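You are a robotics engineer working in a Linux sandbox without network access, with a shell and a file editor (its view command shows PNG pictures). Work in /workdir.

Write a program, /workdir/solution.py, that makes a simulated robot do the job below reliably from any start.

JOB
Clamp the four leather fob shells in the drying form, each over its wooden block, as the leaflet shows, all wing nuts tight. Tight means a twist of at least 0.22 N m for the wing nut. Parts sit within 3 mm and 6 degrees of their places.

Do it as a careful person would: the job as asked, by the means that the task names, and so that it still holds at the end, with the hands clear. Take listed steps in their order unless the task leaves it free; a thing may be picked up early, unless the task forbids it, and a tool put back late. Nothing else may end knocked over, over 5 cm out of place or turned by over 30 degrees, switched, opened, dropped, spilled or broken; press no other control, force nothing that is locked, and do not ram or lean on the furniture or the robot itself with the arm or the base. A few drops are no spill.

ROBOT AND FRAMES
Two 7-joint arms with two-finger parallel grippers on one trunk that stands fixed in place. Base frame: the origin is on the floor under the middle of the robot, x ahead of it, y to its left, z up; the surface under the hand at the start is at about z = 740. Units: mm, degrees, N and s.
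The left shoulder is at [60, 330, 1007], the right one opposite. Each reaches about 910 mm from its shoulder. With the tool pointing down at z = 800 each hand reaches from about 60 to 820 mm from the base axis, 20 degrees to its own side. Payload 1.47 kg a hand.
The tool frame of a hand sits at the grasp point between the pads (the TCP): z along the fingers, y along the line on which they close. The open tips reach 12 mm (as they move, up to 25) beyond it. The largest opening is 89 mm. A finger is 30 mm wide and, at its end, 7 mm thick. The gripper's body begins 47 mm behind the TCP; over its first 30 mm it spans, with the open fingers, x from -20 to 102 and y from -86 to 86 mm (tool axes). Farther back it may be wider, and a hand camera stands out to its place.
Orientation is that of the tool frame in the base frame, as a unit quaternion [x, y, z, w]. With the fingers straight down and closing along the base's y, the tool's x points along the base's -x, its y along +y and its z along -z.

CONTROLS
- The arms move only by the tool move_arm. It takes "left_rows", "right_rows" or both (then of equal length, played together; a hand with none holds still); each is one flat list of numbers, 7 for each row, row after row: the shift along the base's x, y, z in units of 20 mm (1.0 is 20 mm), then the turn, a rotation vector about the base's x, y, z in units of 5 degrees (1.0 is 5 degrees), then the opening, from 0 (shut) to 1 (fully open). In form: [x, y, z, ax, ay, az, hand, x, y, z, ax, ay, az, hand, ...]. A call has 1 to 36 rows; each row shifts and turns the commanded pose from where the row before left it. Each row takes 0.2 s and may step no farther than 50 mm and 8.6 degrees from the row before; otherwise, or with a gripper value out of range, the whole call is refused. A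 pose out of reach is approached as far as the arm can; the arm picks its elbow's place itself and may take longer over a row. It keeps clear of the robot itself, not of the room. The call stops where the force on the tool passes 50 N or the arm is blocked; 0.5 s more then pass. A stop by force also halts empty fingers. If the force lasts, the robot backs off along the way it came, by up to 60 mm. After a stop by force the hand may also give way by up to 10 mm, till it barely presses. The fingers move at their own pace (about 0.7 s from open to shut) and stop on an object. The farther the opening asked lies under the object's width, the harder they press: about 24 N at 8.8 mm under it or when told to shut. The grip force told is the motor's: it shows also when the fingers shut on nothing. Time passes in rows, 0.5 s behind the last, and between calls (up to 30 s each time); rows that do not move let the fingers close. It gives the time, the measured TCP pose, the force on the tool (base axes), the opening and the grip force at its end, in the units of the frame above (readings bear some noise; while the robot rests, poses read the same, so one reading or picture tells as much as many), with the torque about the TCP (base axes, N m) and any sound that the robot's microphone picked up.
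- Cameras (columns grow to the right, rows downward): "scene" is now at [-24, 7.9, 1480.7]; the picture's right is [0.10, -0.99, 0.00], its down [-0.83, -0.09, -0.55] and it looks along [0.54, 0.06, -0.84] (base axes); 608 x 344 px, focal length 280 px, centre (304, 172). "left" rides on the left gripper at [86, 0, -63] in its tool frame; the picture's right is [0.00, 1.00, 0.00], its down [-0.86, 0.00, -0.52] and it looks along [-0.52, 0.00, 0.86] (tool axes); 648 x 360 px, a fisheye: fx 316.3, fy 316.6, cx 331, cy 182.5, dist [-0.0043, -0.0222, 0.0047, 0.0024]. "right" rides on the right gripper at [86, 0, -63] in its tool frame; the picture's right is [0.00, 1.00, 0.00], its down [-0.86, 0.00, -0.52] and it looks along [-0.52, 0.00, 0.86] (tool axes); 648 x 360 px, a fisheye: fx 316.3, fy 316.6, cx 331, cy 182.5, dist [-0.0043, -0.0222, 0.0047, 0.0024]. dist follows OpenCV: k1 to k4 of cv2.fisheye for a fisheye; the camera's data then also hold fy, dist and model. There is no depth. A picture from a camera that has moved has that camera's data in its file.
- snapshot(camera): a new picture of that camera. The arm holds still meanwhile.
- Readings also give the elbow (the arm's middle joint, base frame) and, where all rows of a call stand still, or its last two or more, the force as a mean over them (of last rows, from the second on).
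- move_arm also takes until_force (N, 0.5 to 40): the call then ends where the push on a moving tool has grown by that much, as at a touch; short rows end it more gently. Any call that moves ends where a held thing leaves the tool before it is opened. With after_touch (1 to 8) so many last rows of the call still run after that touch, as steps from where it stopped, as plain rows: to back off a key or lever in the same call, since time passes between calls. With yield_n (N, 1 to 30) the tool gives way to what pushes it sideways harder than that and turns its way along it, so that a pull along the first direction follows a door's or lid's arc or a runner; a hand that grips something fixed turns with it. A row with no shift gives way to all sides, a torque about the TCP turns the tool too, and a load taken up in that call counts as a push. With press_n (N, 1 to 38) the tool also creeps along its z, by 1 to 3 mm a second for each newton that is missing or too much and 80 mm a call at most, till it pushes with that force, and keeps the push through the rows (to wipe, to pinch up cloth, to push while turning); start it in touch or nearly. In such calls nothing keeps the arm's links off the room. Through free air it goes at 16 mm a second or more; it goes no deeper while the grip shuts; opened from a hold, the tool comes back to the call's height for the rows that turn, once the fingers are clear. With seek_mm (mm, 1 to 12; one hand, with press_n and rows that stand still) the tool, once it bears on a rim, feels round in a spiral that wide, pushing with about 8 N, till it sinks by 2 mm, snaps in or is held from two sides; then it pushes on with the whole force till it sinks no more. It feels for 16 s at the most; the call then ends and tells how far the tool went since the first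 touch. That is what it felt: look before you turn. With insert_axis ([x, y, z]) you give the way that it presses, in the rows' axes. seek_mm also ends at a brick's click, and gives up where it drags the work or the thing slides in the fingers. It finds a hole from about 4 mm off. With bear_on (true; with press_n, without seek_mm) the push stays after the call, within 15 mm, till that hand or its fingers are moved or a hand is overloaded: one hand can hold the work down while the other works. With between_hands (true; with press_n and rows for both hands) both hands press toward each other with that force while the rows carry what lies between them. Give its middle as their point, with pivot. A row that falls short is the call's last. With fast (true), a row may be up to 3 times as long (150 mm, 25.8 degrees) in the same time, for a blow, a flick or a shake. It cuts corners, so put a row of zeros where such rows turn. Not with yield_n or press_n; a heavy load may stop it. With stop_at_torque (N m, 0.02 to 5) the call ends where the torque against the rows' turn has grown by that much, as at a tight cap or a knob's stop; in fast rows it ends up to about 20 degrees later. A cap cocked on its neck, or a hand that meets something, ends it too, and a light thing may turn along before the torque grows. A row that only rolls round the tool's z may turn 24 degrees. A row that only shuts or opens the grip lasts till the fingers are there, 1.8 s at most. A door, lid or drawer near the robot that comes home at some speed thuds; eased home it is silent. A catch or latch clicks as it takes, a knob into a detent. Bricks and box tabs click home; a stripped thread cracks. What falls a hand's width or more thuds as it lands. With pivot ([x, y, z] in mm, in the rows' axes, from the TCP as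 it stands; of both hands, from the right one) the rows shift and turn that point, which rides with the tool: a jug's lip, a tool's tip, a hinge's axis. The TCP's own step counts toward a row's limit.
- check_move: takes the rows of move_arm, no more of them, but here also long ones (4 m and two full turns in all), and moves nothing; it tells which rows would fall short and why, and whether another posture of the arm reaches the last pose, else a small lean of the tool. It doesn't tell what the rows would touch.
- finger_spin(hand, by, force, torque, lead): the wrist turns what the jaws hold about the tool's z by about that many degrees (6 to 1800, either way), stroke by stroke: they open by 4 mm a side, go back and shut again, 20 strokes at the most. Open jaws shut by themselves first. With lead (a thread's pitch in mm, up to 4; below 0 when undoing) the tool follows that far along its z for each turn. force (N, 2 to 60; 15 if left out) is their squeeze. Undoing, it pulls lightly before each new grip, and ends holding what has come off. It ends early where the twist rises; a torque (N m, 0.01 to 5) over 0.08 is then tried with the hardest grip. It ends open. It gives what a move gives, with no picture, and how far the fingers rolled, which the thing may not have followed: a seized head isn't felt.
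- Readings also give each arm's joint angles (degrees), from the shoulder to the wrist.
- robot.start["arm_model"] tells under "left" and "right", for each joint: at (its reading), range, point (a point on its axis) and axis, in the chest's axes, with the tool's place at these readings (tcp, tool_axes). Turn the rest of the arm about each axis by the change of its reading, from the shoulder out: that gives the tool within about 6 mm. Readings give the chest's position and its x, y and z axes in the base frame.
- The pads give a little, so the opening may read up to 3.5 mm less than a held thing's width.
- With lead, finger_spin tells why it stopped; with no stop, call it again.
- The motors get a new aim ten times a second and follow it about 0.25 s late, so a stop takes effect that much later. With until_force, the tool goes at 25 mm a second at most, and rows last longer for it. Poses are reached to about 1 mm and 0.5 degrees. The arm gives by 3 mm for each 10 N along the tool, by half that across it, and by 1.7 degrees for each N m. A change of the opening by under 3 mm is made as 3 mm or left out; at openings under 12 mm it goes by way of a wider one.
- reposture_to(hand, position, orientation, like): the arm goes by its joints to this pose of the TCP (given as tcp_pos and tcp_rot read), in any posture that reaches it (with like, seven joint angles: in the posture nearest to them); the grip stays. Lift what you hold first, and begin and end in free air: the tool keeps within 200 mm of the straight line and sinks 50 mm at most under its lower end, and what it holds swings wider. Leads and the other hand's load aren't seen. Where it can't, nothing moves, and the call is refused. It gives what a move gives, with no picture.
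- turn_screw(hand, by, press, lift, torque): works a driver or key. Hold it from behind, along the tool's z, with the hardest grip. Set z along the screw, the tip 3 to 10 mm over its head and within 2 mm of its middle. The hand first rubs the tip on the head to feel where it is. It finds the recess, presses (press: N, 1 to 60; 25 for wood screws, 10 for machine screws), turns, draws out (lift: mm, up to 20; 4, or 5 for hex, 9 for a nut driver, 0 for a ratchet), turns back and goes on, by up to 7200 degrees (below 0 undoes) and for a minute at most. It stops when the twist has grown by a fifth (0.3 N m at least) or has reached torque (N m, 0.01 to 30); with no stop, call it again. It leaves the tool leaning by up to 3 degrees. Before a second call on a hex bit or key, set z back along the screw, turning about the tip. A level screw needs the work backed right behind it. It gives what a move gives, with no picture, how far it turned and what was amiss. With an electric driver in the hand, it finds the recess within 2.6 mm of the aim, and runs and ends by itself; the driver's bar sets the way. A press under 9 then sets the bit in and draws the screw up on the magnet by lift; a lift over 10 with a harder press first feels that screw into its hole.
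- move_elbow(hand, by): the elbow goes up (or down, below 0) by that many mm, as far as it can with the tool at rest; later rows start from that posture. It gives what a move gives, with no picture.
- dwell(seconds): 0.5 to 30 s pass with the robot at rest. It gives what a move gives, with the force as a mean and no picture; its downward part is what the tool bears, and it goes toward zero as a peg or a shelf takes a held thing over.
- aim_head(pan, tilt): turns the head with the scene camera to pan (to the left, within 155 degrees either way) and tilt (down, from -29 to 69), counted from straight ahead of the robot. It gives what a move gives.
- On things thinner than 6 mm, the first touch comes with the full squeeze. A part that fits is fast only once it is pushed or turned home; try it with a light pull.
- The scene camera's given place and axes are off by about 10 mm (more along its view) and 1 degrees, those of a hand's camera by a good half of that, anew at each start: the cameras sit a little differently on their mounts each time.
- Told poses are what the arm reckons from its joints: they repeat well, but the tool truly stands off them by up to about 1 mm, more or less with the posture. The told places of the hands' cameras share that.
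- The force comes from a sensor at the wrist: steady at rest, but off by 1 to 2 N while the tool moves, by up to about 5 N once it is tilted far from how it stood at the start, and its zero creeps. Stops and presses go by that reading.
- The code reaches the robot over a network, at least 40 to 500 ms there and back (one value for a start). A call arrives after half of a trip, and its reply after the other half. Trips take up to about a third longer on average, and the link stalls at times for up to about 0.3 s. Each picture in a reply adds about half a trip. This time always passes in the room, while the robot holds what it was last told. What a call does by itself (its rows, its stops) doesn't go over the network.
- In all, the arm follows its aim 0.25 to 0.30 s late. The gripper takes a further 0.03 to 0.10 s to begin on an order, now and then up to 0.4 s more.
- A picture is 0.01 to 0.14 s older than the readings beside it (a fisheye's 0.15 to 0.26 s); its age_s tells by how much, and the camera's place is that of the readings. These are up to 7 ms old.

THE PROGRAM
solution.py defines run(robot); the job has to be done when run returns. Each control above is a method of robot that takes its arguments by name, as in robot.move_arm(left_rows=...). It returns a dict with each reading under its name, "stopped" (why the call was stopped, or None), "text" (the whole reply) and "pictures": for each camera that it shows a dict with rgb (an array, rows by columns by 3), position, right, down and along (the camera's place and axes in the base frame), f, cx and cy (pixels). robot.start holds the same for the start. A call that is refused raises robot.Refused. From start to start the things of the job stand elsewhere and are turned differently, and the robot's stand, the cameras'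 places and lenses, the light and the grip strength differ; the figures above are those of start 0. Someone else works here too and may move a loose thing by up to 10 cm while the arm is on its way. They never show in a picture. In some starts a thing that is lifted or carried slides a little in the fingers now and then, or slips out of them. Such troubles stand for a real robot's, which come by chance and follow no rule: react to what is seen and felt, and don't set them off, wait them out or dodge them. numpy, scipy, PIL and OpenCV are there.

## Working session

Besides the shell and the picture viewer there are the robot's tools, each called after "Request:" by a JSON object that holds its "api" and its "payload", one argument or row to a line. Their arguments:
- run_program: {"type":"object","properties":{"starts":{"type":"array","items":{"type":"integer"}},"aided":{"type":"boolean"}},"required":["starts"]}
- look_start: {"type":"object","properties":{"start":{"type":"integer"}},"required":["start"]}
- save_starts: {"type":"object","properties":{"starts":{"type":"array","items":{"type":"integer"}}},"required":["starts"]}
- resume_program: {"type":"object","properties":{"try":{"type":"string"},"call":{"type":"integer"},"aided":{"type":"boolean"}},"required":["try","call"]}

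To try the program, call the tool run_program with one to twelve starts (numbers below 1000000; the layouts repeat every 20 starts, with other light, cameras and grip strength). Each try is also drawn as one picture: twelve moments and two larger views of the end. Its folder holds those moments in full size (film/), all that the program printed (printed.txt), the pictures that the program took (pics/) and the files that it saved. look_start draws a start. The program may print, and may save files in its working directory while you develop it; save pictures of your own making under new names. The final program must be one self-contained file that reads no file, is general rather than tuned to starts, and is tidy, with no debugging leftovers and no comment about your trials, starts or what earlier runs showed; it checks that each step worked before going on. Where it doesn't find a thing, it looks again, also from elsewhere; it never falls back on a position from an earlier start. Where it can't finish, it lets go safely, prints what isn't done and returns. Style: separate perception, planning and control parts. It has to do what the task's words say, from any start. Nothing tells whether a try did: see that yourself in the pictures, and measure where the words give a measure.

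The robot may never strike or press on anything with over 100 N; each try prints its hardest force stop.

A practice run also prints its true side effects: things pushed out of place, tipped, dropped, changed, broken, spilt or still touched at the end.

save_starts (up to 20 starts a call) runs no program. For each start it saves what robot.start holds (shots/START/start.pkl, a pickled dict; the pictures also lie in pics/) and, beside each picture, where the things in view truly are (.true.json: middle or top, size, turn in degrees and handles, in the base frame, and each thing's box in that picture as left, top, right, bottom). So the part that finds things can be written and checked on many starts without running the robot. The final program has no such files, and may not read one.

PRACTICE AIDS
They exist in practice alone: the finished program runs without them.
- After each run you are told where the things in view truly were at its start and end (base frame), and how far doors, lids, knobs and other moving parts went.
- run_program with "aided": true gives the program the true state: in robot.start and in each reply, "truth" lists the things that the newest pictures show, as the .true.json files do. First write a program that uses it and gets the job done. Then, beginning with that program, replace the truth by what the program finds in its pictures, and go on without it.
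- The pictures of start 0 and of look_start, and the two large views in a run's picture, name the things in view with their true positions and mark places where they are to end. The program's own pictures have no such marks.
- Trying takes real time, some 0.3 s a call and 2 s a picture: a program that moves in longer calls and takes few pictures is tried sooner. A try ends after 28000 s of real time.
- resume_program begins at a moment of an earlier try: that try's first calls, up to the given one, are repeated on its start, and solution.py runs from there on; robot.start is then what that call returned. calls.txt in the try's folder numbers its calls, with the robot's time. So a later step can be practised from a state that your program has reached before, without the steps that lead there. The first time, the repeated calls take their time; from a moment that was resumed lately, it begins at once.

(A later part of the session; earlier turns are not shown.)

```bash
cd /workdir && sed -n 330,700p src/f_job.py
```

```text
        failed = [tool for where, tool in self.tried if norm((where - part.centre)[:2]) < 14]

        def bias(side, tool):
            return self.effort(side, tool) + 25 * sum(rows_between(tool, T) <= 1 for T in failed)

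        way = plan_grasp(part, place, relief, bias)
        cramped = np.inf if way is None or len(failed) >= 3 else way.cramped + 10 * len(failed)
        if cramped > 25:
            drag = plan_drag(part, place, relief, bias)
            way = drag if drag and drag.cramped < cramped - 12 else way
        if way is None:
            self.give_up_on(part)
        return way

    def give_up_on(self, part):
        """Drop a sighting that no hand can get at. If it was a true one, a fresh look may do better."""
        self.world.forget(part)
        self.doubts.append(part.centre)
        raise Setback(f"the {part.shape.name} is out of reach")

    def examine(self, part, place):
        """See the part from two close viewpoints. Gives it as it truly lies, or None if it is not there."""
        world, way = self.world, self.choose_way(part, place)
        arm, relief = self.use(way.side), Relief(world)
        facing = facing_of(way.tool) + 70 * self.doubts_about(part)
        hovers = (viewpoint(arm.side, relief, part.centre, distance + 0.8 * part.shape.radius, facing)
                  for distance in (140, 170, 200))
        hover = next(filter(None, hovers), None)
        if hover is None:
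            self.give_up_on(part)
        arm.opening, views = FULL_GAP, []
        for tool in (side_step(arm.side, relief, hover[1]), hover[1]):
            self.travel(tool, within=15)
            views.append(arm.look())
        if world.over_form(part.centre):
            self.track_form(views[-1])
        seen = identify(part, views, self.stud_covers(part.shape))
        for other in world.loose:
            faint_neighbour = other.merit < 0.6 and apart(other.pose, part.pose) < 45
            if other is part or overlap(other, seen or part) or faint_neighbour:
                world.forget(other)
        world.note([seen] if seen else [])
        if seen not in world.loose or seen.shape is not part.shape:
            self.doubts.append(part.centre)
            self.survey(part.centre, [part.shape], distance=260)
            return None
        for view in views:
            world.map_ground(view)
        return seen

    def take(self, part, grasp):
        arm, tool, hold = self.use(grasp.side), grasp.tool, grasp.hold
        self.tried.append((part.centre, tool))
        arm.opening = grasp.opening
        self.travel(run_up(tool, grasp.opening, hold.depth + 6, Relief(self.world, without=part)))
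        if arm.feel(tool, 5):
            if norm(difference(tool, arm.pose)[:3]) > MOST_HELD_UP:
                raise Setback("something is under the fingers")
            arm.rise(0.5 + max(fingertip(hold.width) - fingertip(arm.gap), 0))
        shortfall = carry(inverse(arm.pose), tool[:3, 3]) * (1, 0, 1)
        arm.grip(hold.width)
        self.tried.pop()
        self.world.vacate(part)
        arm.hold = Hold(part.shape, shifted(hold.grip, shortfall), arm.gap, part.pose)
        arm.rise(25)

    def drag(self, part, drag):
        arm, world = self.use(drag.side), self.world
        self.tried.append((part.centre, drag.tool))
        arm.opening = 0
        self.travel(run_up(drag.tool, 0, 8, Relief(world, without=part)))
        if arm.feel(shifted(drag.tool, -8 * Z), 2) and arm.pose[2, 3] < drag.tool[2, 3] + 6:
            arm.wipe(drag.shift, 4)
            world.vacate(part)
            world.note([part.moved(drag.shift)])
        arm.rise(30)

    def check_hold(self):
        """See how the part now sits between the fingers."""
        arm = self.arm
        view = arm.look()
        seen = fit_held(arm.hold.shape, arm.hold.grip, view)
        if seen.quality < 0.4:
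            raise Setback(f"the {seen.shape.name} does not sit well in the fingers")
        arm.hold.grip = seen.pose
        return view

    def put_down(self, place):
        """Set the held part aside."""
        arm, world = self.arm, self.world
        shape = arm.hold.shape
        goal = plan_put_down(arm.side, arm.pose, arm.hold, place, Relief(world))
        if goal is None:
            raise Setback(f"there is no room to put the {shape.name} down")
        self.travel(shifted(goal, 14 * Z))
        arm.feel(shifted(goal, -3 * Z), 3)
        landing = settled(shape, arm.pose @ arm.hold.grip, world.table)
        self.let_go()
        world.note([Sighting(shape, landing, 1.0, 1.0, 1.0)])

    def let_go(self):
        arm = self.arm
        arm.open(min(max(arm.gap + 11, arm.opening), FULL_GAP))
        arm.rise(45)

    def insert(self, place):
        arm, world = self.arm, self.world
        for tries_left in (2, 1, 0):
            local, home = self.line_up(place)
            grip = arm.hold.grip
            if self.lower(place, home):
                break
            arm.rise(place.entry + 10)
            if not tries_left or angle_between(grip[:3, 2], arm.hold.grip[:3, 2]) > 12:
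                raise Setback(f"the {place.shape.name} does not go into its place")
            self.locate_form()
        self.let_go()
        world.fitted[place] = local
        view = arm.look()
        self.track_form(view)
        if not self.confirm(place, view):
            self.locate_form()

    def line_up(self, place):
        """Bring the held part just over its place. Gives that place in the base's frame and in the robot's."""
        arm, world = self.arm, self.world
        for _ in range(5):
            placing = plan_placing(arm.side, arm.hold, place, Relief(world), self.effort)
            if placing is None:
                raise Setback(f"the {place.shape.name} cannot be fitted as it is held")
            local = placing[1]
            offset = stand_off(place, arm.hold.tool_for(world.base @ local))
            self.travel(arm.hold.tool_for(shifted(world.base @ local, offset)))
            view = self.check_hold()
            if not self.track_form(view):
                self.locate_form()
                continue
            home = world.base @ local
            if place.shape is WASHER and self.has_washer(home, view):
                world.fitted[place] = local
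                raise Setback("the stud has its washer already")
            if place.on_stud:
                home = shifted(home, find_stud(home, world.base[2, 3], view, self.held_covers()))
            miss = difference(shifted(home, offset), arm.pose @ arm.hold.grip)
            if norm(miss[:3]) < 6 and norm(miss[3:]) < 6:
                self.travel(arm.hold.tool_for(shifted(home, Z * (place.entry + 5))), within=0.7)
                return local, home
        raise Setback(f"the {place.shape.name} could not be lined up")

    def has_washer(self, home, view):
        covers = self.held_covers() + self.stud_covers(WASHER)
        seen = fit_in_place(WASHER, home, view, covers)
        return seen.merit > 0.6 and norm(seen.pose[:3, 3] - home[:3, 3]) < 3 and looks_right(seen, view, covers)

    def lower(self, place, home):
        """Let the held part down along its guide, feeling for the way in. Tells whether it went in."""
        arm, grip = self.arm, self.arm.hold.grip

        def height():
            return max((arm.pose @ held)[2, 3] for held in (grip, arm.hold.grip)) - home[2, 3]

        for _ in range(3):
            arm.feel(shifted(arm.pose, -Z * (height() + 2)), 2.5)
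            touched_at = height()
            if touched_at > 1.5:
                arm.bear_down(4 if place.shape is WASHER else 6)
            if height() > place.entry - 2:
                arm.bear_down(6, seek_mm=3)
            if height() < 3 or height() > touched_at - 2:
                break
        self.check_hold()
        falls_home_from = place.entry - WASHER_THICKNESS if place.shape is WASHER else min(place.entry / 2, 6) + 0.3
        return height() < falls_home_from and apart(arm.pose @ arm.hold.grip, home) < 8

    def home_of(self, seen, place):
        """The pose in the base's frame that the part has if it sits in the place, or None.

        A part that is near its place and has sunk to its height is held there by its pins, block or studs.
        """
        local = inverse(self.world.base) @ seen.pose
        lowest = WASHER_TOP if place.shape is NUT else place.pose[2, 3]
        home = place.shape.twin_nearest(place.pose, local)
        turned = 0 if place.on_stud else angle_between(local[:3, 0], home[:3, 0])
        sunk = lowest - 4 < local[2, 3] < home[2, 3] + 2.5 and tilt(local) < (15 if place.shape is WASHER else 5.5)
        if sunk and apart(local, home) < 4 and turned < 5.5:
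            return local if place.shape is NUT else home
        return None

    def confirm(self, place, view):
        """Check a fitted part in a view. One that is amiss counts as loose again."""
        world = self.world
        seen = fit_in_place(place.shape, world.base @ world.fitted.pop(place), view, self.stud_covers(place.shape))
        home = self.home_of(seen, place) if seen.merit > 0.45 else None
        if home is None:
            seen.quality = seen.detail = 1.0
            world.note([seen])
        else:
            world.fitted[place] = home
        return home is not None

    def recover(self, place):
        """Empty the hand, and see where the form and the part have got to."""
        at_form = apart(self.arm.pose, self.world.base) < 200
        part_known = self.empty_hand(place) or place in self.world.fitted
        where = self.arm.pose[:3, 3]
        if at_form:
            with contextlib.suppress(Setback):
                self.locate_form()
        if not part_known:
            self.survey(where, [place.shape], distance=260)

    def empty_hand(self, place):
        """Set what is held aside, or else on what is under the hand. Tells whether a part was set aside."""
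        arm = self.arm
        for _ in range(2):
            with contextlib.suppress(Setback):
                if arm.hold:
                    arm.rise(25)
                    self.put_down(place)
                    return True
        with contextlib.suppress(Setback):
            if arm.hold:
                arm.feel(shifted(arm.pose, Z * (self.world.table - arm.pose[2, 3])), 3)
        with contextlib.suppress(Setback):
            self.let_go()
        return False

    def tighten(self):
        """Tighten the wing nuts crosswise, round after round, until none of them gives any more."""
        for place in NUT_PLACES:
            self.persist(self.screw, place)
        for _ in range(8):
            if max([self.persist(self.wring, place) for place in NUT_PLACES]) < 18:
                return
        raise Impasse("the wing nuts keep giving")

    def persist(self, step, place):
        for _ in range(4):
            try:
                return step(place)
            except Setback as setback:
                print(f"Trying again, as {setback}.")
                self.recover(place)
        raise Impasse("a wing nut could not be tightened")

    @contextlib.contextmanager
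    def fingers_round_nut(self, place, grip):
        """Lower the open fingers round a wing nut, and lift them afterwards. Gives the facing at which turns end."""
        plan = plan_strokes(place, Relief(self.world), self.effort)
        if plan is None:
            raise Impasse("a stud is out of reach")
        _, side, last = plan
        arm, tool = self.use(side), self.nut_grasp(place, grip, last)
        arm.opening = WING_SPAN + 14
        self.travel(shifted(tool, 14 * Z))
        try:
            if arm.feel(tool, 5):
                raise Setback("something is under the fingers")
            yield last
        finally:
            self.let_go()

    def nut_grasp(self, place, grip, last):
        """The hand on the wings, with up to half a turn to go till it faces `last`."""
        nut = self.world.base @ self.world.fitted[place]
        facing = last + 15 + (azimuth(nut[:3, 0]) + grip.facing - last - 15) % 180
        return turning_pose(np.r_[nut[:2, 3], self.world.base[2, 3]], facing, grip)

    def grip_nut(self, place, grip, last):
        """Close the fingers on the wings. Gives the angle that the hand has left to turn."""
        arm, tool = self.arm, self.nut_grasp(place, grip, last)
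        arm.roll(twist_of(arm.side, tool) - twist_of(arm.side, arm.pose))
        arm.follow([tool])
        arm.grip(grip.width)
        return (facing_of(arm.pose) - last - 10) % 360 + 10

    def screw(self, place, down_to=None):
        """Turn a wing nut by its wings' tips, half a turn at a time, until it is snug or down to that height."""
        world, snug = self.world, False
        with self.fingers_round_nut(place, BY_TIPS) as last:
            for stroke in range(18):
                if stroke % 3 == 0 or snug:
                    self.sight_nut(place)
                height = world.fitted[place][2, 3]
                to_go = (height - down_to) / THREAD_PITCH * 360 if down_to else 360
                if to_go < 40 or (snug and height < WASHER_TOP + 2.5):
                    return
                angle = min(self.grip_nut(place, BY_TIPS, last), to_go)
                start = facing_of(self.arm.pose)
                snug = self.arm.roll(-angle, FASTEST_ROLL if down_to else 9, THREAD_PITCH * angle / 360,
                                     stop_at_torque=SNUG)
                turned = (start - facing_of(self.arm.pose) + 10) % 360 - 10
                world.fitted[place] = world.fitted[place] @ level_pose(0, 0, -THREAD_PITCH * turned / 360, -turned)
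                self.arm.open(WING_SPAN + 14)
            raise Setback("a wing nut does not run down its thread")

    def wring(self, place):
        """Turn a wing nut by its wings' flats, in small steps, until it withstands the full twist. Gives the angle."""
        world, turned = self.world, 0.0
        self.tight.discard(place)
        with self.fingers_round_nut(place, BY_FLATS) as last:
            arm = self.arm
            if not self.track_form(arm.look()):
                raise Setback("the form is not where it was")
            idle_torque = arm.torque[2]
            while turned < 500:
                left = self.grip_nut(place, BY_FLATS, last)
                twist, stiffness = arm.torque[2] - idle_torque, GRIP_STIFFNESS
                while left > 0:
                    step, before = float(np.clip((TIGHT - twist) / stiffness, 2, 20)), twist
                    twist = arm.strain(-step) - idle_torque
                    left, turned = left - step, turned + step
                    stiffness = max((twist - before) / step, NUT_STIFFNESS)
                    yaw = facing_of(arm.pose) + twist / GRIP_STIFFNESS - azimuth(world.base[:3, 0])
                    world.fitted[place] = level_pose(*world.fitted[place][:3, 3], yaw)
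                    if twist >= TIGHT:
                        self.tight.add(place)
                        return turned
                arm.open(WING_SPAN + 14)
            raise Setback("a wing nut does not get tight")

    def sight_nut(self, place):
        """See how far the nut between the open fingers has come."""
        world, view = self.world, self.arm.look()
        if not self.track_form(view):
            raise Setback("the form is not where it was")
        guess = world.base @ world.fitted[place]
        seen = fit_on_stud(guess, view)
        local = inverse(world.base) @ seen.pose
        if seen.quality > 0.5 and apart(local, place.pose) < 4:
            world.fitted[place] = level_pose(*local[:3, 3], azimuth(local[:3, 0]))
        elif world.fitted[place][2, 3] > THREADED:
            del world.fitted[place]
            world.note([Sighting(NUT, guess, 1.0, 1.0, 1.0)])
            raise Setback("a wing nut is not seen on its stud")

    def withdraw(self):
        """Take the hands clear, and say what is not done."""
        if self.arm and self.arm.hold:
            self.empty_hand(next(place for place in PLACES if place.shape is self.arm.hold.shape))
        try:
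            if self.arm:
                self.park()
        except Setback as trouble:
            print(f"The hands may not be clear, as {trouble}.")
        for name, places in STEPS.items():
            missing = sum(place not in self.world.fitted for place in places)
            if missing:
                print(f"Not done: {missing} of {len(places)} {name} not fitted.")
        if len(self.tight) < len(STUDS):
            print(f"Not done: {len(STUDS) - len(self.tight)} of {len(STUDS)} wing nuts not tightened.")


def run(robot):
    job = Job(robot)
    try:
        job.do()
        print("The shells are clamped and all wing nuts are tight.")
    except (Setback, Impasse) as trouble:
        print(f"Stopping, as {trouble}.")
    finally:
        job.withdraw()
```

```bash
cd /workdir && cat lg.sh; cat lib.py | head -80; cat x/hook.py; cat x/trials.py
```

```text
#!/bin/bash
# lg.sh run from to [all]
awk -F'[][ ]' -v a=$2 -v b=$3 '$2>=a && $2<=b' runs/$1/log.txt | grep -v "snapshot\|\] bias\|\] miss" | { if [ -z "$4" ]; then awk '!/   \. / || /until_force|press_n/' | grep -v "SETBACK\|\] form \|== recover"; else cat; fi; } | sed -E 's/ T \[.*sw -?[0-9]+//; s/stopped in row ([0-9]+) \((left|right) hand\): the force on the tool changed.*/TOUCH/; s/ real [0-9]+//; s/ +/ /g; s/wing nut/nut/g' | cut -c1-${W:-200}
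import pickle,json,glob,os,sys,time
for f in sorted(glob.glob('/workdir/src/[a-f]_*.py')): exec(compile(open(f).read(),f,'exec'))
def loadp(f):
    d=pickle.load(open(f,'rb')); return list(d['pictures'].values())[0]
def save(n,im): cv2.imwrite('/workdir/v/'+n+'.png',np.ascontiguousarray(im[...,::-1]) if im.ndim==3 else im)
def draw(view,items,sc=1.5,mask=False,im=None):
    im=np.clip(view.rgb,0,255).astype(np.uint8) if im is None else im
    im=cv2.resize((255*(im/255.)**.8).astype(np.uint8),None,fx=sc,fy=sc,interpolation=cv2.INTER_CUBIC)
    if mask:
        m=cv2.resize(view.hidden(),None,fx=sc,fy=sc)>.5; im[cv2.Canny(m.astype(np.uint8)*255,50,100)>0]=(255,0,0)
    for sh,T in items:
        P,n,K=contour(sh,T,view); uv=view.project(carry(T,P))
        for u in uv:
            x,y=np.round((u+.5)*sc-.5).astype(int)
            if 0<=x<im.shape[1] and 0<=y<im.shape[0]: im[y:y+1+(sc>2),x:x+1+(sc>2)]=(0,255,255)
    return im
np.set_printoptions(precision=2,suppress=True,linewidth=200)
def truth_of(s):
    T={}
    for f in glob.glob(f'/workdir/shots/{s}/pics/*.true.json'):
        d=json.load(open(f))
        for t in (d if isinstance(d,list) else d['things']): T[(t['name'],tuple(t['centre']))]=t
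    return list(T.values())
def load_view(f,optics):
    d=pickle.load(open(f,'rb')); p=list(d['pictures'].values())[0]
    if 'correction' in d and np.abs(d['correction']-np.eye(4)).max()>0: optics.correction=d['correction']
    return View(p,optics,d.get('gap'))
def views_of(s,side,names):
    o=Optics(); return [load_view(f'/workdir/runs/009_start{s}/{side}_{n}.pkl',o) for n in names]
_optics={}
def run_view(run,n):
    """View for snapshot call n of a run folder, with the optics' mat colour learnt from the earlier pictures."""
    d=f'/workdir/runs/{run}'
    looks=sorted(int(os.path.basename(f)[4:-3]) for f in glob.glob(d+'/look*.pk'))
    pics=sorted(f for f in glob.glob(d+'/pics/*.png') if 'scene' not in f and '/000_' not in f)
    def pic(f):
        p=json.load(open(f[:-4]+'.json')); p['rgb']=cv2.imread(f)[...,::-1].copy(); return p
    f=pics[looks.index(n)]; side=f.split('_')[-1][:-4]
    if (run,side) not in _optics:
        o=_optics[run,side]=Optics()
        for g in [g for g in pics if side in os.path.basename(g)][:14]: View(pic(g),o)
    o=copy.copy(_optics[run,side]); o.mat_samples=list(o.mat_samples)
    m=pickle.load(open(f'{d}/look{n}.pk','rb')); o.correction=m['correction']
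    v=View(pic(f),o,m['gap']); v.meta=m; v.raw=pic(f)['rgb']; return v
def crop(view,items,centre,half=55,sc=4):
    u=view.project(np.array(centre,float)); im=draw(view,items,sc,im=getattr(view,'raw',None))
    im=cv2.copyMakeBorder(im,half*sc,half*sc,half*sc,half*sc,cv2.BORDER_CONSTANT)
    x,y=np.clip(np.round(u*sc).astype(int),0,np.array(view.size)*sc); return im[y:y+2*half*sc,x:x+2*half*sc]
def grid(ims,cols):
    ims=list(ims)+[np.zeros_like(ims[0])]*(-len(ims)%cols)
    return np.vstack([np.hstack(ims[i:i+cols]) for i in range(0,len(ims),cols)])


# ---- development logger ----
import time as _time, traceback as _tb, pickle as _pk, builtins as _bi
np.set_printoptions(precision=1, suppress=True, linewidth=250)
_S = dict(t=0.0, n=0, truth=None, t0=_time.time(), job=None)
_L = open("log.txt", "w", buffering=1)
def log(*a): _bi.print(f"[{_S['n']} {_S['t']:.0f}]", *a, file=_L)
def print(*a):
    log("PRINT", *a); _bi.print(f"[{_S['n']}]", *a)
def _p(T): return f"{T[:3,3]} yaw {azimuth(T[:3,0]):.1f} tilt {tilt(T):.1f}"
def _s(s): return "None" if s is None else f"{s.shape.name} c{s.centre} yaw {azimuth(s.pose[:3,0]):.1f} tilt {tilt(s.pose):.1f} q{s.quality:.2f} d{s.detail:.2f} v{s.visible:.2f}"
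def _true(c):
    if not _S["truth"]: return ""
    t = min(_S["truth"], key=lambda t: norm(np.array(t["centre"]) - c)); return f" TRUE {t['name']} {t['centre']} yaw {t.get('yaw')} tilt {t.get('tilt')}"
def _sw(side, T, elbow):
    w = T[:3, 3] - HAND_LENGTH * T[:3, 2] - SHOULDER[side]
    return SIDES[side] * (np.array(elbow) - SHOULDER[side]) @ unit(np.cross(Z, w))
class _Robot:
    def __init__(s, r): s._r = r; s.start = r.start; s.Refused = r.Refused
    def __getattr__(s, name):
        f = getattr(s._r, name)
        def call(**a):
            if _time.time() - _S["t0"] > _S.get("limit", 12500): raise TimeoutError("development time limit")
            r = f(**a); _S["n"] += 1; _S["t"] = r.get("time_s", _S["t"])
            if name == "snapshot": _S["truth"] = r.get("truth"); log("   . snapshot", a["camera"]); return r
            side = "left" if "left_rows" in a or a.get("hand") == "left" else "right"; k = side + "_"
            T = pose(r[k + "tcp_pos"], Rotation.from_quat(r[k + "tcp_rot"]).as_matrix())
            o = {x: y for x, y in a.items() if not x.endswith("rows") and x not in ("insert_axis", "position", "orientation", "like")}
            log("   .", name[:9], side[0], len(a.get(k + "rows", [])) // 7, o or "", T[:3, 3], f"tw {twist_of(side,T):.1f} ln {180-tilt(T):.1f} gap {r[k+'finger_gap']} F", r[k + "ft_force"], "T", r[k + "ft_torque"], "q", np.round(r[k + "joint angles"]).astype(int), "el", np.round(r[k + "elbow"]).astype(int), "sw %.0f" % _sw(side, T, r[k + "elbow"]), (r["stopped"] or "")[:110], *[f"{x}={y}" for x, y in r.items() if "sound" in x or "went" in x or "micro" in x])
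            return r
        return call
def _wrap(owner, name, before=None, after=None):
    f = getattr(owner, name) if not isinstance(owner, dict) else owner[name]
    def g(*a, **k):
        if before: before(*a, **k)
        try: r = f(*a, **k)
        except Setback as e:
            if not getattr(e, "seen", 0): e.seen = 1; log("SETBACK in", name, e)
            raise
        if after: after(r, *a, **k)
        return r
    if isinstance(owner, dict): owner[name] = g
    else: setattr(owner, name, g)
_G = globals(); _last = {}
_wrap(_G, "fit_thoroughly", after=lambda r, *a, **k: _last.__setitem__("fit", r))
_wrap(_G, "fit", after=lambda r, *a, **k: _last.__setitem__("fit", r))
_wrap(_G, "identify", after=lambda r, p, v, *c: log("identify", _s(p), "->", _s(r), _true((r or p).centre)))
_wrap(_G, "fit_held", after=lambda r, s, g, v: log("held", difference(r.pose, g), f"q{r.quality:.2f} d{r.detail:.2f} v{r.visible:.2f}", s.centre(v.tool @ r.pose), _true(s.centre(v.tool @ r.pose))))
_wrap(_G, "find_stud", after=lambda r, *a: log("stud", r, f"q{_last['fit'].quality:.2f} v{_last['fit'].visible:.2f}"))
_wrap(_G, "calibrate", after=lambda r, v, *a: log("calibrate", _s(r), difference(v[0].optics.correction, np.eye(4)).round(2).tolist(), _true(r.centre)))
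_wrap(_G, "spot", after=lambda r, *a, **k: log("spot", "; ".join(f"{s.shape.name} {s.centre.round()} t{tilt(s.pose):.0f} m{s.merit:.2f}" for s in r)))
_wrap(_G, "plan_pull", after=lambda r, *a: log("pull", r))
_wrap(Workplace, "track_form", before=lambda j, *a, **k: _last.__setitem__("b", j.world.base), after=lambda r, j, *a, **k: log("form", r, difference(j.world.base, _last["b"])[[0, 1, 2, 5]], _p(j.world.base), f"q{_last['fit'].quality:.2f} v{_last['fit'].visible:.2f}"))
_wrap(Workplace, "touch", after=lambda r, *a: log("touch", r))
_wrap(Job, "choose_way", after=lambda g, *a: log("grasp", g.side, g.tool[:3, 3], f"tw {twist_of(g.side,g.tool):.0f} ln {180-tilt(g.tool):.0f} cr {g.cramped:.1f}", f"DRAG {g.shift}" if isinstance(g, Drag) else f"w {g.hold.width:.1f}/{g.opening:.0f} cost {g.cost:.1f} det {g.detours}"))
_wrap(Job, "home_of", after=lambda r, j, s, p: apart(inverse(j.world.base) @ s.pose, p.pose) < 15 and log("home", r is not None, s.shape.name, difference(inverse(j.world.base) @ s.pose, p.shape.twin_nearest(p.pose, inverse(j.world.base) @ s.pose)), f"m{s.merit:.2f}", _true(s.centre)))
_wrap(Job, "has_washer", after=lambda r, *a: log("has_washer", r, _s(_last['fit'])))
_wrap(Job, "lower", after=lambda r, j, p, h: log("lower", r, difference(j.arm.pose @ j.arm.hold.grip, h)))
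_wrap(Job, "sight_nut", after=lambda r, j, p: log("nut", _p(j.world.fitted[p]), f"q{_last['fit'].quality:.2f}", carry(inverse(j.arm.pose), (j.world.base @ j.world.fitted[p])[:3, 3]), _true(NUT.centre(j.world.base @ j.world.fitted[p]))))
_wrap(Job, "wring", after=lambda r, j, p: log("wrung %.0f" % r, _p(j.world.fitted[p])))
_wrap(Arm, "strain", after=lambda r, a, d: log("strain %.1f -> %.2f gap %.1f" % (d, r, a.gap)))
_wrap(_G, "fit_on_stud", after=lambda r, *a: _last.__setitem__("fit", r))
for _n in ("install", "screw", "tighten", "put_down", "recover", "wring", "complete", "take", "drag", "insert", "examine", "draw_base_near", "withdraw"):
    _wrap(Job, _n, before=lambda j, *a, _n=_n: log("==", _n, *[f"{x.shape.name} {x.pose[:2,3]}" if isinstance(x, Place) else x for x in a if isinstance(x, (Place, float))], f"real {_time.time()-_S['t0']:.0f}"))
_wrap(Workplace, "survey", before=lambda j, t, *a, **k: log("== survey", t))
_wrap(Arm, 'follow', after=lambda r, a, poses, within=3: (lambda d: (norm(d[:3]) > 1 or norm(d[3:]) > .7) and log('miss', d))(difference(poses[-1], a.pose)))
_look = Arm.look
def _look2(s):
    before = s.pose; v = _look(s); d = difference(v.tool, before)
    if norm(d[:3]) > .9 or norm(d[3:]) > .2: log("bias", d.round(2).tolist())
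    _pk.dump(dict(gap=s.gap, correction=s.optics.correction, hold=s.hold and (s.hold.shape.name, s.hold.grip), base=_S["job"].world.base), open(f"look{_S['n']}.pk", "wb"))
    return v
Arm.look = _look2
_init = Job.__init__
def _init2(s, r): _init(s, r); _S["job"] = s
Job.__init__ = _init2
_run = run
def run(robot):
    try: _run(_Robot(robot))
    except Exception:
        log(_tb.format_exc()); _bi.print(_tb.format_exc()[-900:])
    log("END real", _time.time() - _S["t0"])


# ---- recovery trials (practice only): let parts fall in awkward places and ways, then have them fetched again ----
def _drop_pose(j, rng, flip):
    arm, world = j.arm, j.world; hold = arm.hold; relief = Relief(world); options = []
    for _ in range(4000):
        if flip: spots = put_down_spots(arm.side, arm.pose, hold, relief) if not options else spots; xy = spots[rng.integers(len(spots))]
        elif rng.random() < 0.7: xy = carry(world.base, (rng.uniform(-160, 160), rng.uniform(80, 125), 0))
        else: xy = carry(world.base, (rng.uniform(-190, 190), rng.uniform(-130, 130), 0))
        lean = rng.uniform(66, 88) if flip else rng.uniform(-10, 50); h = rng.uniform(10, 90) if flip else rng.uniform(25, 60)
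        R = (hand_pose(0, bearing(arm.side, xy) + rng.uniform(-140, 140), lean) @ hold.grip)[:3, :3]
        goal = hold.tool_for(hold.shape.resting(R, world.table + h, xy))
        c = relief.cost(arm.side, goal)
        if c < 15 and relief.room(carry(goal, np.vstack([arm.carried, finger_points(arm.gap + 11)])), relief.close) > 6 and (flip or relief.room(carry(goal, arm.carried), relief.wide) > -30):
            options.append((c + h / 5 + (88 - lean) / 2 if flip else 0, goal))
            if not flip or len(options) > 40: break
        elif flip and not options: options.append((np.inf, None))
    best = cheapest(options)
def _release(j, rng, flip):
    arm = j.arm; goal = _drop_pose(j, rng, flip)
    if goal is None: log("INJECT no drop pose"); return
    j.travel(goal, 10); T = arm.pose @ arm.hold.grip
    log("INJECT drop", arm.hold.shape.name, T[:3, 3], "tilt %.0f" % tilt(T), "local", carry(inverse(j.world.base), T[:3, 3]))
    j.let_go()
    raise Setback("the test let the part fall")
def _trials(seed):
    rng = np.random.default_rng(seed); fetch, insert, install = Job.fetch, Job.insert, Job.install; count = {}
    def fetch2(j, part, place):
        if place.shape in (FRAME, WASHER, NUT) or place in count: return fetch(j, part, place)
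        if rng.random() < 0.4: count[place] = 1; return fetch(j, part, place)
        part = j.examine(part, place)
        if part is None: return
        count[place] = 1; T = part.pose; ways = []
        for sign in (1, -1):
            across = sign * T[:3, 0]; down = -T[:3, 2]
            ways.append((0, *pinch(part, pose(carry(T, part.shape.waist), np.column_stack([np.cross(across, down), across, down])), 4.0 + FLANGE * (part.shape.dome is not None), 0, -28)))
            across = sign * T[:3, 1]
            ways.append((6, *pinch(part, pose(carry(T, part.shape.waist), np.column_stack([np.cross(across, down), across, down])), 4.0 + FLANGE * (part.shape.dome is not None), 0, -28)))
        grasps = [g for g in possible_grasps(part, ways, Relief(j.world, without=part), j.effort) if g.cramped < 15]
        if not grasps: log("INJECT no flip"); return
        j.take(part, grasps[0]); _release(j, rng, True); j.put_down(place)
    def insert2(j, place):
        if count.get(place, 0) < {NUT: 2, WASHER: 1}.get(place.shape, 0):
            count[place] = count.get(place, 0) + 1; j.check_hold(); _release(j, rng, False)
        return insert(j, place)
    Job.fetch = fetch2; Job.insert = insert2
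    Job.screw = lambda *a: None; Job.tighten = lambda *a: None
_run2 = run
def run(robot):
    x = robot.start["left_tcp_pos"]; log("start", x); _S["limit"] = 11000
    _trials(int(abs(sum(x)) * 10)); _run2(robot)
```

```bash
cd /workdir && for r in runs/024_*; do echo "== $r"; tail -n 6 $r/printed.txt | cut -c1-200; done; cat t72.py
```

```text
== runs/024_start2000
[1137] Trying again, as the wing nut is out of reach.
[1198] Trying again, as the test let the part fall.
[1210] Trying again, as the wing nut is out of reach.
[1427] Stopping, as one wing nut could not be fitted.
[1429] Not done: 1 of 4 wing nuts not fitted.
[1429] Not done: 4 of 4 wing nuts not tightened.
== runs/024_start2001
[985] Trying again, as the test let the part fall.
[1206] Trying again, as the wing nut is out of reach.
[1581] Trying again, as the fingers closed to 0 mm, not 38 mm.
[1622] Stopping, as one wing nut could not be fitted.
[1624] Not done: 1 of 4 wing nuts not fitted.
[1624] Not done: 4 of 4 wing nuts not tightened.
== runs/024_start2002
[1150] Trying again, as the fingers closed to 26 mm, not 38 mm.
[1164] Trying again, as the fingers closed to 11 mm, not 38 mm.
[1216] Trying again, as the fingers closed to 16 mm, not 38 mm.
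[1222] Stopping, as one wing nut could not be fitted.
[1224] Not done: 3 of 4 wing nuts not fitted.
[1224] Not done: 4 of 4 wing nuts not tightened.
== runs/024_start2003
[1258] Trying again, as the test let the part fall.
[1471] Trying again, as the fingers closed to 16 mm, not 38 mm.
[1493] Trying again, as the test let the part fall.
[1511] Trying again, as the test let the part fall.
[1537] The shells are clamped and all wing nuts are tight.
[1539] Not done: 4 of 4 wing nuts not tightened.
== runs/024_start2004
[1041] Trying again, as the fingers closed to 16 mm, not 37 mm.
[1164] Trying again, as the test let the part fall.
[1183] Trying again, as the fingers closed to 26 mm, not 38 mm.
[1236] Trying again, as the test let the part fall.
[1346] The shells are clamped and all wing nuts are tight.
[1348] Not done: 4 of 4 wing nuts not tightened.
== runs/024_start2005
[1683] Trying again, as the washer is out of reach.
[1733] Trying again, as the washer is out of reach.
[1737] Stopping, as one washer could not be fitted.
[1739] Not done: 1 of 4 washers not fitted.
[1739] Not done: 4 of 4 wing nuts not fitted.
[1739] Not done: 4 of 4 wing nuts not tightened.
== runs/024_start2006
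[1269] Trying again, as the wing nut is out of reach.
[1495] Trying again, as the fingers closed to 0 mm, not 39 mm.
[1740] Trying again, as the wing nut is out of reach.
[1860] Stopping, as one wing nut could not be fitted.
[1862] Not done: 1 of 4 wing nuts not fitted.
[1862] Not done: 4 of 4 wing nuts not tightened.
== runs/024_start2007
[921] Stopping, as one square shell could not be fitted.
[923] Not done: 1 of 4 shells not fitted.
[923] Not done: 1 of 1 frame not fitted.
[923] Not done: 4 of 4 washers not fitted.
[923] Not done: 4 of 4 wing nuts not fitted.
[923] Not done: 4 of 4 wing nuts not tightened.
== runs/024_start2008
[1141] Trying again, as the test let the part fall.
[1147] Trying again, as the wing nut is out of reach.
[1169] Trying again, as the wing nut is out of reach.
[1423] Stopping, as one wing nut could not be fitted.
[1425] Not done: 1 of 4 wing nuts not fitted.
[1425] Not done: 4 of 4 wing nuts not tightened.
== runs/024_start2009
[1143] Trying again, as the wing nut is out of reach.
[1149] Trying again, as the wing nut is out of reach.
[1178] Trying again, as the fingers closed to 19 mm, not 38 mm.
[1221] Stopping, as one wing nut could not be fitted.
[1223] Not done: 2 of 4 wing nuts not fitted.
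[1223] Not done: 4 of 4 wing nuts not tightened.
== runs/024_start2011
[1739] Trying again, as the wing nut is out of reach.
[1753] Trying again, as the wing nut is out of reach.
[1777] Trying again, as the wing nut is out of reach.
[1785] Stopping, as one wing nut could not be fitted.
[1787] Not done: 1 of 4 wing nuts not fitted.
[1787] Not done: 4 of 4 wing nuts not tightened.
== runs/024_start2016
[621] Trying again, as the washer slipped out of the fingers.
[642] Trying again, as the right arm was stopped in row 9 (right hand): the force on the tool passed its limit at 50 N (the readings are from after the stop); the commanded pose is now the measured on
[935] Stopping, as one washer could not be fitted.
[937] Not done: 1 of 4 washers not fitted.
[937] Not done: 4 of 4 wing nuts not fitted.
[937] Not done: 4 of 4 wing nuts not tightened.
import glob,re,sys
for f in sorted(glob.glob(f'runs/{sys.argv[1]}_*/log.txt')):
    print('##',f.split('/')[1]); cur=None
    def flush(res):
        global cur
        if cur: print('  ',cur['n'],cur['name'],'local',cur['loc'],'first seen',cur.get('seen'),'| exams',cur['ex'],'takes',cur['tk'],'drags',cur['dr'],'putdowns',cur['pd'],'setbacks',cur['sb'],res)
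        cur=None
    for l in open(f):
        m=re.search(r'^\[(\d+) .*INJECT drop (.*?) \[.*local \[(.*?)\]',l)
        if m: flush('ok'); cur=dict(n=m[1],name=m[2],loc=[round(float(x)) for x in m[3].split()[:2]],ex=0,tk=0,dr=0,pd=0,sb=-1); continue
        if not cur: continue
        if '== examine' in l: cur['ex']+=1
        if '== take' in l: cur['tk']+=1
        if '== drag' in l: cur['dr']+=1
        if '== put_down' in l: cur['pd']+=1
        if 'PRINT Trying' in l: cur['sb']+=1
        m=re.search(r'identify .*-> (.*?) c\[(.*?)\] yaw (\S+) tilt (\S+)',l)
        if m and 'seen' not in cur: cur['seen']=([round(float(x)) for x in m[2].split()],round(float(m[4])))
        if 'lower True' in l: flush('ok')
        if 'PRINT Stopping' in l: flush('FAIL')
```

```bash
cd /workdir && python3 t72.py 024 | grep -v "exams 1 takes 1 drags 0 putdowns 0 setbacks 0 ok" | cut -c1-150; ls runs/024_start2000 | grep -v look; ls runs/024_start2000/film
```

```text
## 024_start2000
   149 square block local [-216, 94] first seen ([636, 147, 747], 177) | exams 4 takes 4 drags 0 putdowns 3 setbacks 0 ok
   230 oval shell local [-386, 78] first seen ([615, 300, 750], 178) | exams 2 takes 2 drags 0 putdowns 1 setbacks 0 ok
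   281 square shell local [-310, 159] first seen ([699, 215, 749], 179) | exams 2 takes 2 drags 0 putdowns 1 setbacks 0 ok
   340 oval shell local [-528, -238] first seen ([397, 458, 750], 178) | exams 2 takes 2 drags 0 putdowns 1 setbacks 0 ok
   496 washer local [-39, 93] first seen ([635, -11, 742], 2) | exams 2 takes 1 drags 1 putdowns 0 setbacks 0 ok
   546 washer local [144, 113] first seen ([645, -238, 743], 2) | exams 2 takes 2 drags 0 putdowns 0 setbacks 1 ok
   715 wing nut local [158, 82] first seen ([637, -298, 748], 83) | exams 2 takes 2 drags 0 putdowns 1 setbacks 0 ok
   748 wing nut local [-94, 114] first seen ([688, 31, 749], 121) | exams 9 takes 2 drags 1 putdowns 1 setbacks 5 ok
   921 wing nut local [192, 14] first seen ([542, -256, 747], 90) | exams 2 takes 2 drags 0 putdowns 1 setbacks 0 ok
   954 wing nut local [-31, 86] first seen ([668, -28, 747], 89) | exams 2 takes 2 drags 0 putdowns 1 setbacks 0 ok
   1196 wing nut local [60, 124] first seen None | exams 9 takes 0 drags 0 putdowns 0 setbacks 1 FAIL
## 024_start2001
   319 square shell local [-570, -47] first seen ([429, 421, 750], 179) | exams 3 takes 3 drags 0 putdowns 2 setbacks 0 ok
   489 washer local [-31, 91] first seen ([565, -66, 743], 1) | exams 3 takes 1 drags 1 putdowns 0 setbacks 0 ok
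   553 washer local [102, 117] first seen ([604, -195, 749], 58) | exams 3 takes 2 drags 1 putdowns 0 setbacks 1 ok
   623 wing nut local [4, 116] first seen ([560, -418, 748], 88) | exams 2 takes 2 drags 0 putdowns 1 setbacks 0 ok
   780 wing nut local [5, -79] first seen ([368, -103, 748], 90) | exams 3 takes 2 drags 0 putdowns 1 setbacks 0 ok
   825 wing nut local [55, 105] first seen ([587, -254, 748], 87) | exams 3 takes 2 drags 0 putdowns 1 setbacks 0 ok
   919 wing nut local [31, 98] first seen ([600, -132, 751], 92) | exams 5 takes 2 drags 0 putdowns 0 setbacks 4 ok
   983 wing nut local [78, 93] first seen ([589, -222, 746], 91) | exams 2 takes 2 drags 0 putdowns 1 setbacks 0 ok
## 024_start2002
   242 square shell local [-370, 214] first seen ([608, 386, 751], 178) | exams 2 takes 2 drags 0 putdowns 1 setbacks 0 ok
   513 washer local [74, 116] first seen ([570, -30, 742], 2) | exams 5 takes 2 drags 2 putdowns 0 setbacks 1 ok
   611 washer local [126, 96] first seen ([578, -93, 741], 1) | exams 2 takes 1 drags 0 putdowns 0 setbacks 0 ok
   682 wing nut local [72, 98] first seen ([569, -53, 751], 3) | exams 4 takes 1 drags 3 putdowns 0 setbacks 0 ok
   731 wing nut local [-4, 86] first seen ([569, -54, 751], 2) | exams 12 takes 5 drags 5 putdowns 4 setbacks 0 ok
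   901 wing nut local [161, 72] first seen ([565, -27, 751], 1) | exams 14 takes 4 drags 9 putdowns 0 setbacks 3 ok
   1081 wing nut local [27, 87] first seen ([582, 40, 747], 92) | exams 9 takes 6 drags 3 putdowns 1 setbacks 5 FAIL
## 024_start2003
   84 square block local [-534, -110] first seen ([424, 320, 754], 2) | exams 2 takes 2 drags 0 putdowns 0 setbacks 1 ok
   326 square shell local [-534, -194] first seen ([394, 570, 750], 180) | exams 4 takes 4 drags 0 putdowns 3 setbacks 0 ok
   481 washer local [108, 107] first seen ([760, -74, 743], 4) | exams 4 takes 4 drags 0 putdowns 0 setbacks 3 ok
   558 washer local [84, 37] first seen ([631, -31, 770], 4) | exams 12 takes 6 drags 3 putdowns 0 setbacks 5 ok
   860 washer local [-89, 126] first seen ([669, 250, 752], 89) | exams 3 takes 2 drags 0 putdowns 1 setbacks 0 ok
   938 wing nut local [-183, 9] first seen ([596, 264, 754], 91) | exams 2 takes 2 drags 0 putdowns 1 setbacks 0 ok
   975 wing nut local [79, 102] first seen ([736, 72, 748], 93) | exams 3 takes 2 drags 1 putdowns 1 setbacks 1 ok
   1074 wing nut local [-155, 98] first seen ([680, 318, 748], 120) | exams 3 takes 3 drags 0 putdowns 2 setbacks 1 ok
   1208 wing nut local [72, -64] first seen ([447, -7, 747], 123) | exams 3 takes 3 drags 0 putdowns 2 setbacks 0 ok
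   1256 wing nut local [55, 129] first seen ([730, 114, 748], 92) | exams 5 takes 1 drags 3 putdowns 0 setbacks 0 ok
## 024_start2004
   162 oval shell local [-374, -93] first seen ([561, 463, 756], 177) | exams 2 takes 2 drags 0 putdowns 1 setbacks 0 ok
   372 washer local [50, 122] first seen ([786, 5, 741], 7) | exams 2 takes 1 drags 1 putdowns 0 setbacks 0 ok
   432 washer local [-70, 101] first seen ([756, 118, 743], 2) | exams 2 takes 2 drags 0 putdowns 0 setbacks 1 ok
   493 washer local [50, 120] first seen ([788, 4, 742], 1) | exams 3 takes 2 drags 1 putdowns 0 setbacks 1 ok
   628 washer local [-141, -48] first seen ([602, 249, 742], 1) | exams 2 takes 1 drags 1 putdowns 0 setbacks 0 ok
   701 wing nut local [85, 93] first seen ([734, 2, 752], 2) | exams 2 takes 2 drags 0 putdowns 1 setbacks 1 ok
   812 wing nut local [5, 88] first seen ([777, 72, 749], 86) | exams 7 takes 2 drags 4 putdowns 0 setbacks 1 ok
   907 wing nut local [47, -95] first seen ([510, 11, 749], 90) | exams 3 takes 2 drags 1 putdowns 1 setbacks 0 ok
   1023 wing nut local [128, 95] first seen ([769, 23, 749], 91) | exams 8 takes 6 drags 0 putdowns 4 setbacks 1 ok
   1162 wing nut local [167, -49] first seen ([579, -86, 748], 84) | exams 4 takes 3 drags 0 putdowns 1 setbacks 1 ok
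   1234 wing nut local [-95, 124] first seen ([760, 212, 750], 3) | exams 10 takes 2 drags 7 putdowns 1 setbacks 0 ok
## 024_start2005
   140 oval block local [-460, -146] first seen ([563, 426, 748], 179) | exams 5 takes 4 drags 1 putdowns 3 setbacks 0 ok
   428 washer local [-38, 125] first seen ([550, -289, 754], 1) | exams 4 takes 1 drags 0 putdowns 0 setbacks 3 ok
   526 washer local [157, 94] first seen ([824, -17, 741], 1) | exams 3 takes 2 drags 0 putdowns 0 setbacks 2 ok
## 024_start2006
   246 oval shell local [-346, 199] first seen ([670, 397, 750], 178) | exams 3 takes 3 drags 0 putdowns 2 setbacks 0 ok
   424 washer local [-41, 102] first seen ([610, 104, 743], 9) | exams 2 takes 2 drags 0 putdowns 0 setbacks 1 ok
   476 washer local [-10, 107] first seen ([601, 66, 742], 2) | exams 2 takes 1 drags 1 putdowns 0 setbacks 0 ok
   623 wing nut local [101, 121] first seen ([640, -52, 748], 89) | exams 2 takes 2 drags 0 putdowns 1 setbacks 0 ok
   661 wing nut local [105, 110] first seen ([673, -20, 748], 91) | exams 2 takes 1 drags 1 putdowns 0 setbacks 0 ok
   741 wing nut local [180, -10] first seen ([612, -185, 747], 120) | exams 3 takes 3 drags 0 putdowns 2 setbacks 0 ok
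   788 wing nut local [4, 126] first seen ([687, -341, 751], 1) | exams 7 takes 2 drags 2 putdowns 0 setbacks 2 ok
   907 wing nut local [165, 97] first seen ([615, 10, 748], 89) | exams 4 takes 4 drags 0 putdowns 3 setbacks 0 ok
   970 wing nut local [111, 120] first seen ([656, -84, 747], 119) | exams 3 takes 3 drags 0 putdowns 2 setbacks 0 ok
## 024_start2007
   497 oval shell local [-527, -167] first seen ([527, 556, 750], 178) | exams 3 takes 3 drags 0 putdowns 2 setbacks 0 ok
   569 square shell local [-263, 21] first seen ([662, 258, 749], 180) | exams 4 takes 1 drags 3 putdowns 0 setbacks 0 ok
## 024_start2008
   225 oval shell local [-362, 104] first seen ([705, 282, 750], 178) | exams 2 takes 2 drags 0 putdowns 1 setbacks 0 ok
   311 square shell local [-361, 104] first seen ([698, 374, 749], 179) | exams 4 takes 4 drags 0 putdowns 3 setbacks 0 ok
   415 washer local [-107, -107] first seen ([516, 193, 741], 2) | exams 3 takes 1 drags 0 putdowns 0 setbacks 0 ok
   525 washer local [-79, 123] first seen ([728, 167, 742], 1) | exams 3 takes 2 drags 1 putdowns 0 setbacks 1 ok
   673 wing nut local [-93, 83] first seen ([721, 154, 748], 91) | exams 7 takes 2 drags 5 putdowns 1 setbacks 0 ok
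   792 wing nut local [63, 91] first seen ([680, 23, 749], 92) | exams 6 takes 3 drags 2 putdowns 2 setbacks 0 ok
   872 wing nut local [101, 124] first seen ([710, -174, 749], 87) | exams 2 takes 2 drags 0 putdowns 1 setbacks 0 ok
   927 wing nut local [84, 111] first seen ([676, 25, 752], 6) | exams 4 takes 3 drags 1 putdowns 2 setbacks 0 ok
   979 wing nut local [105, 102] first seen ([731, 27, 748], 120) | exams 3 takes 3 drags 0 putdowns 2 setbacks 0 ok
   1043 wing nut local [-103, 106] first seen ([690, 218, 748], 120) | exams 7 takes 5 drags 1 putdowns 3 setbacks 1 ok
   1139 wing nut local [-58, 120] first seen ([534, -32, 793], 1) | exams 16 takes 0 drags 0 putdowns 0 setbacks 2 FAIL
## 024_start2009
   267 oval shell local [-370, -44] first seen ([465, 398, 755], 178) | exams 2 takes 2 drags 0 putdowns 1 setbacks 0 ok
   344 oval shell local [-538, -186] first seen ([353, 532, 750], 178) | exams 3 takes 3 drags 0 putdowns 2 setbacks 0 ok
   456 washer local [91, 103] first seen ([650, -12, 741], 2) | exams 2 takes 2 drags 0 putdowns 1 setbacks 1 ok
   514 washer local [52, 124] first seen ([634, 72, 743], 2) | exams 4 takes 2 drags 1 putdowns 0 setbacks 2 ok
   647 washer local [-91, 84] first seen ([615, 163, 749], 68) | exams 2 takes 1 drags 1 putdowns 0 setbacks 0 ok
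   718 wing nut local [15, -44] first seen ([393, 60, 747], 90) | exams 2 takes 2 drags 0 putdowns 1 setbacks 0 ok
   757 wing nut local [95, 106] first seen ([644, -8, 748], 91) | exams 7 takes 3 drags 2 putdowns 2 setbacks 0 ok
   861 wing nut local [154, 84] first seen ([665, -86, 746], 89) | exams 5 takes 2 drags 1 putdowns 1 setbacks 2 ok
   973 wing nut local [-24, 119] first seen ([489, 171, 791], 1) | exams 7 takes 3 drags 0 putdowns 2 setbacks 1 ok
   1055 wing nut local [-23, 109] first seen ([613, -55, 752], 117) | exams 15 takes 1 drags 6 putdowns 0 setbacks 4 FAIL
## 024_start2011
   192 oval shell local [-384, 157] first seen ([606, 361, 750], 179) | exams 2 takes 2 drags 0 putdowns 1 setbacks 0 ok
   407 washer local [45, 84] first seen ([562, 22, 742], 1) | exams 2 takes 1 drags 1 putdowns 0 setbacks 0 ok
   538 washer local [134, 104] first seen ([555, -64, 743], 1) | exams 2 takes 1 drags 1 putdowns 0 setbacks 0 ok
   611 wing nut local [100, 95] first seen ([576, -7, 752], 178) | exams 3 takes 3 drags 0 putdowns 2 setbacks 1 ok
   670 wing nut local [-75, 119] first seen ([598, 165, 750], 83) | exams 3 takes 1 drags 0 putdowns 0 setbacks 2 ok
   729 wing nut local [-31, 87] first seen ([586, 54, 748], 89) | exams 6 takes 2 drags 4 putdowns 0 setbacks 1 ok
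   805 wing nut local [-45, 126] first seen ([617, 12, 751], 2) | exams 2 takes 1 drags 1 putdowns 0 setbacks 0 ok
   872 wing nut local [38, 100] first seen ([594, -55, 749], 91) | exams 2 takes 2 drags 0 putdowns 1 setbacks 0 ok
   909 wing nut local [-82, 92] first seen ([579, 100, 748], 120) | exams 3 takes 3 drags 0 putdowns 2 setbacks 0 ok
## 024_start2016
   244 oval shell local [-504, -109] first seen ([501, 580, 751], 174) | exams 2 takes 2 drags 0 putdowns 1 setbacks 0 ok
   391 square shell local [-503, -151] first seen ([427, 560, 750], 178) | exams 5 takes 5 drags 0 putdowns 4 setbacks 0 ok
   594 washer local [-89, 87] first seen ([602, 151, 749], 70) | exams 8 takes 2 drags 5 putdowns 0 setbacks 2 ok
calls.txt
film
film.png
log.txt
pics
printed.txt
solution.py
00_0s.png
01_75s.png
02_128s.png
03_259s.png
04_404s.png
05_695s.png
06_860s.png
07_1176s.png
08_1449s.png
09_1979s.png
10_2314s.png
11_2621s.png
```

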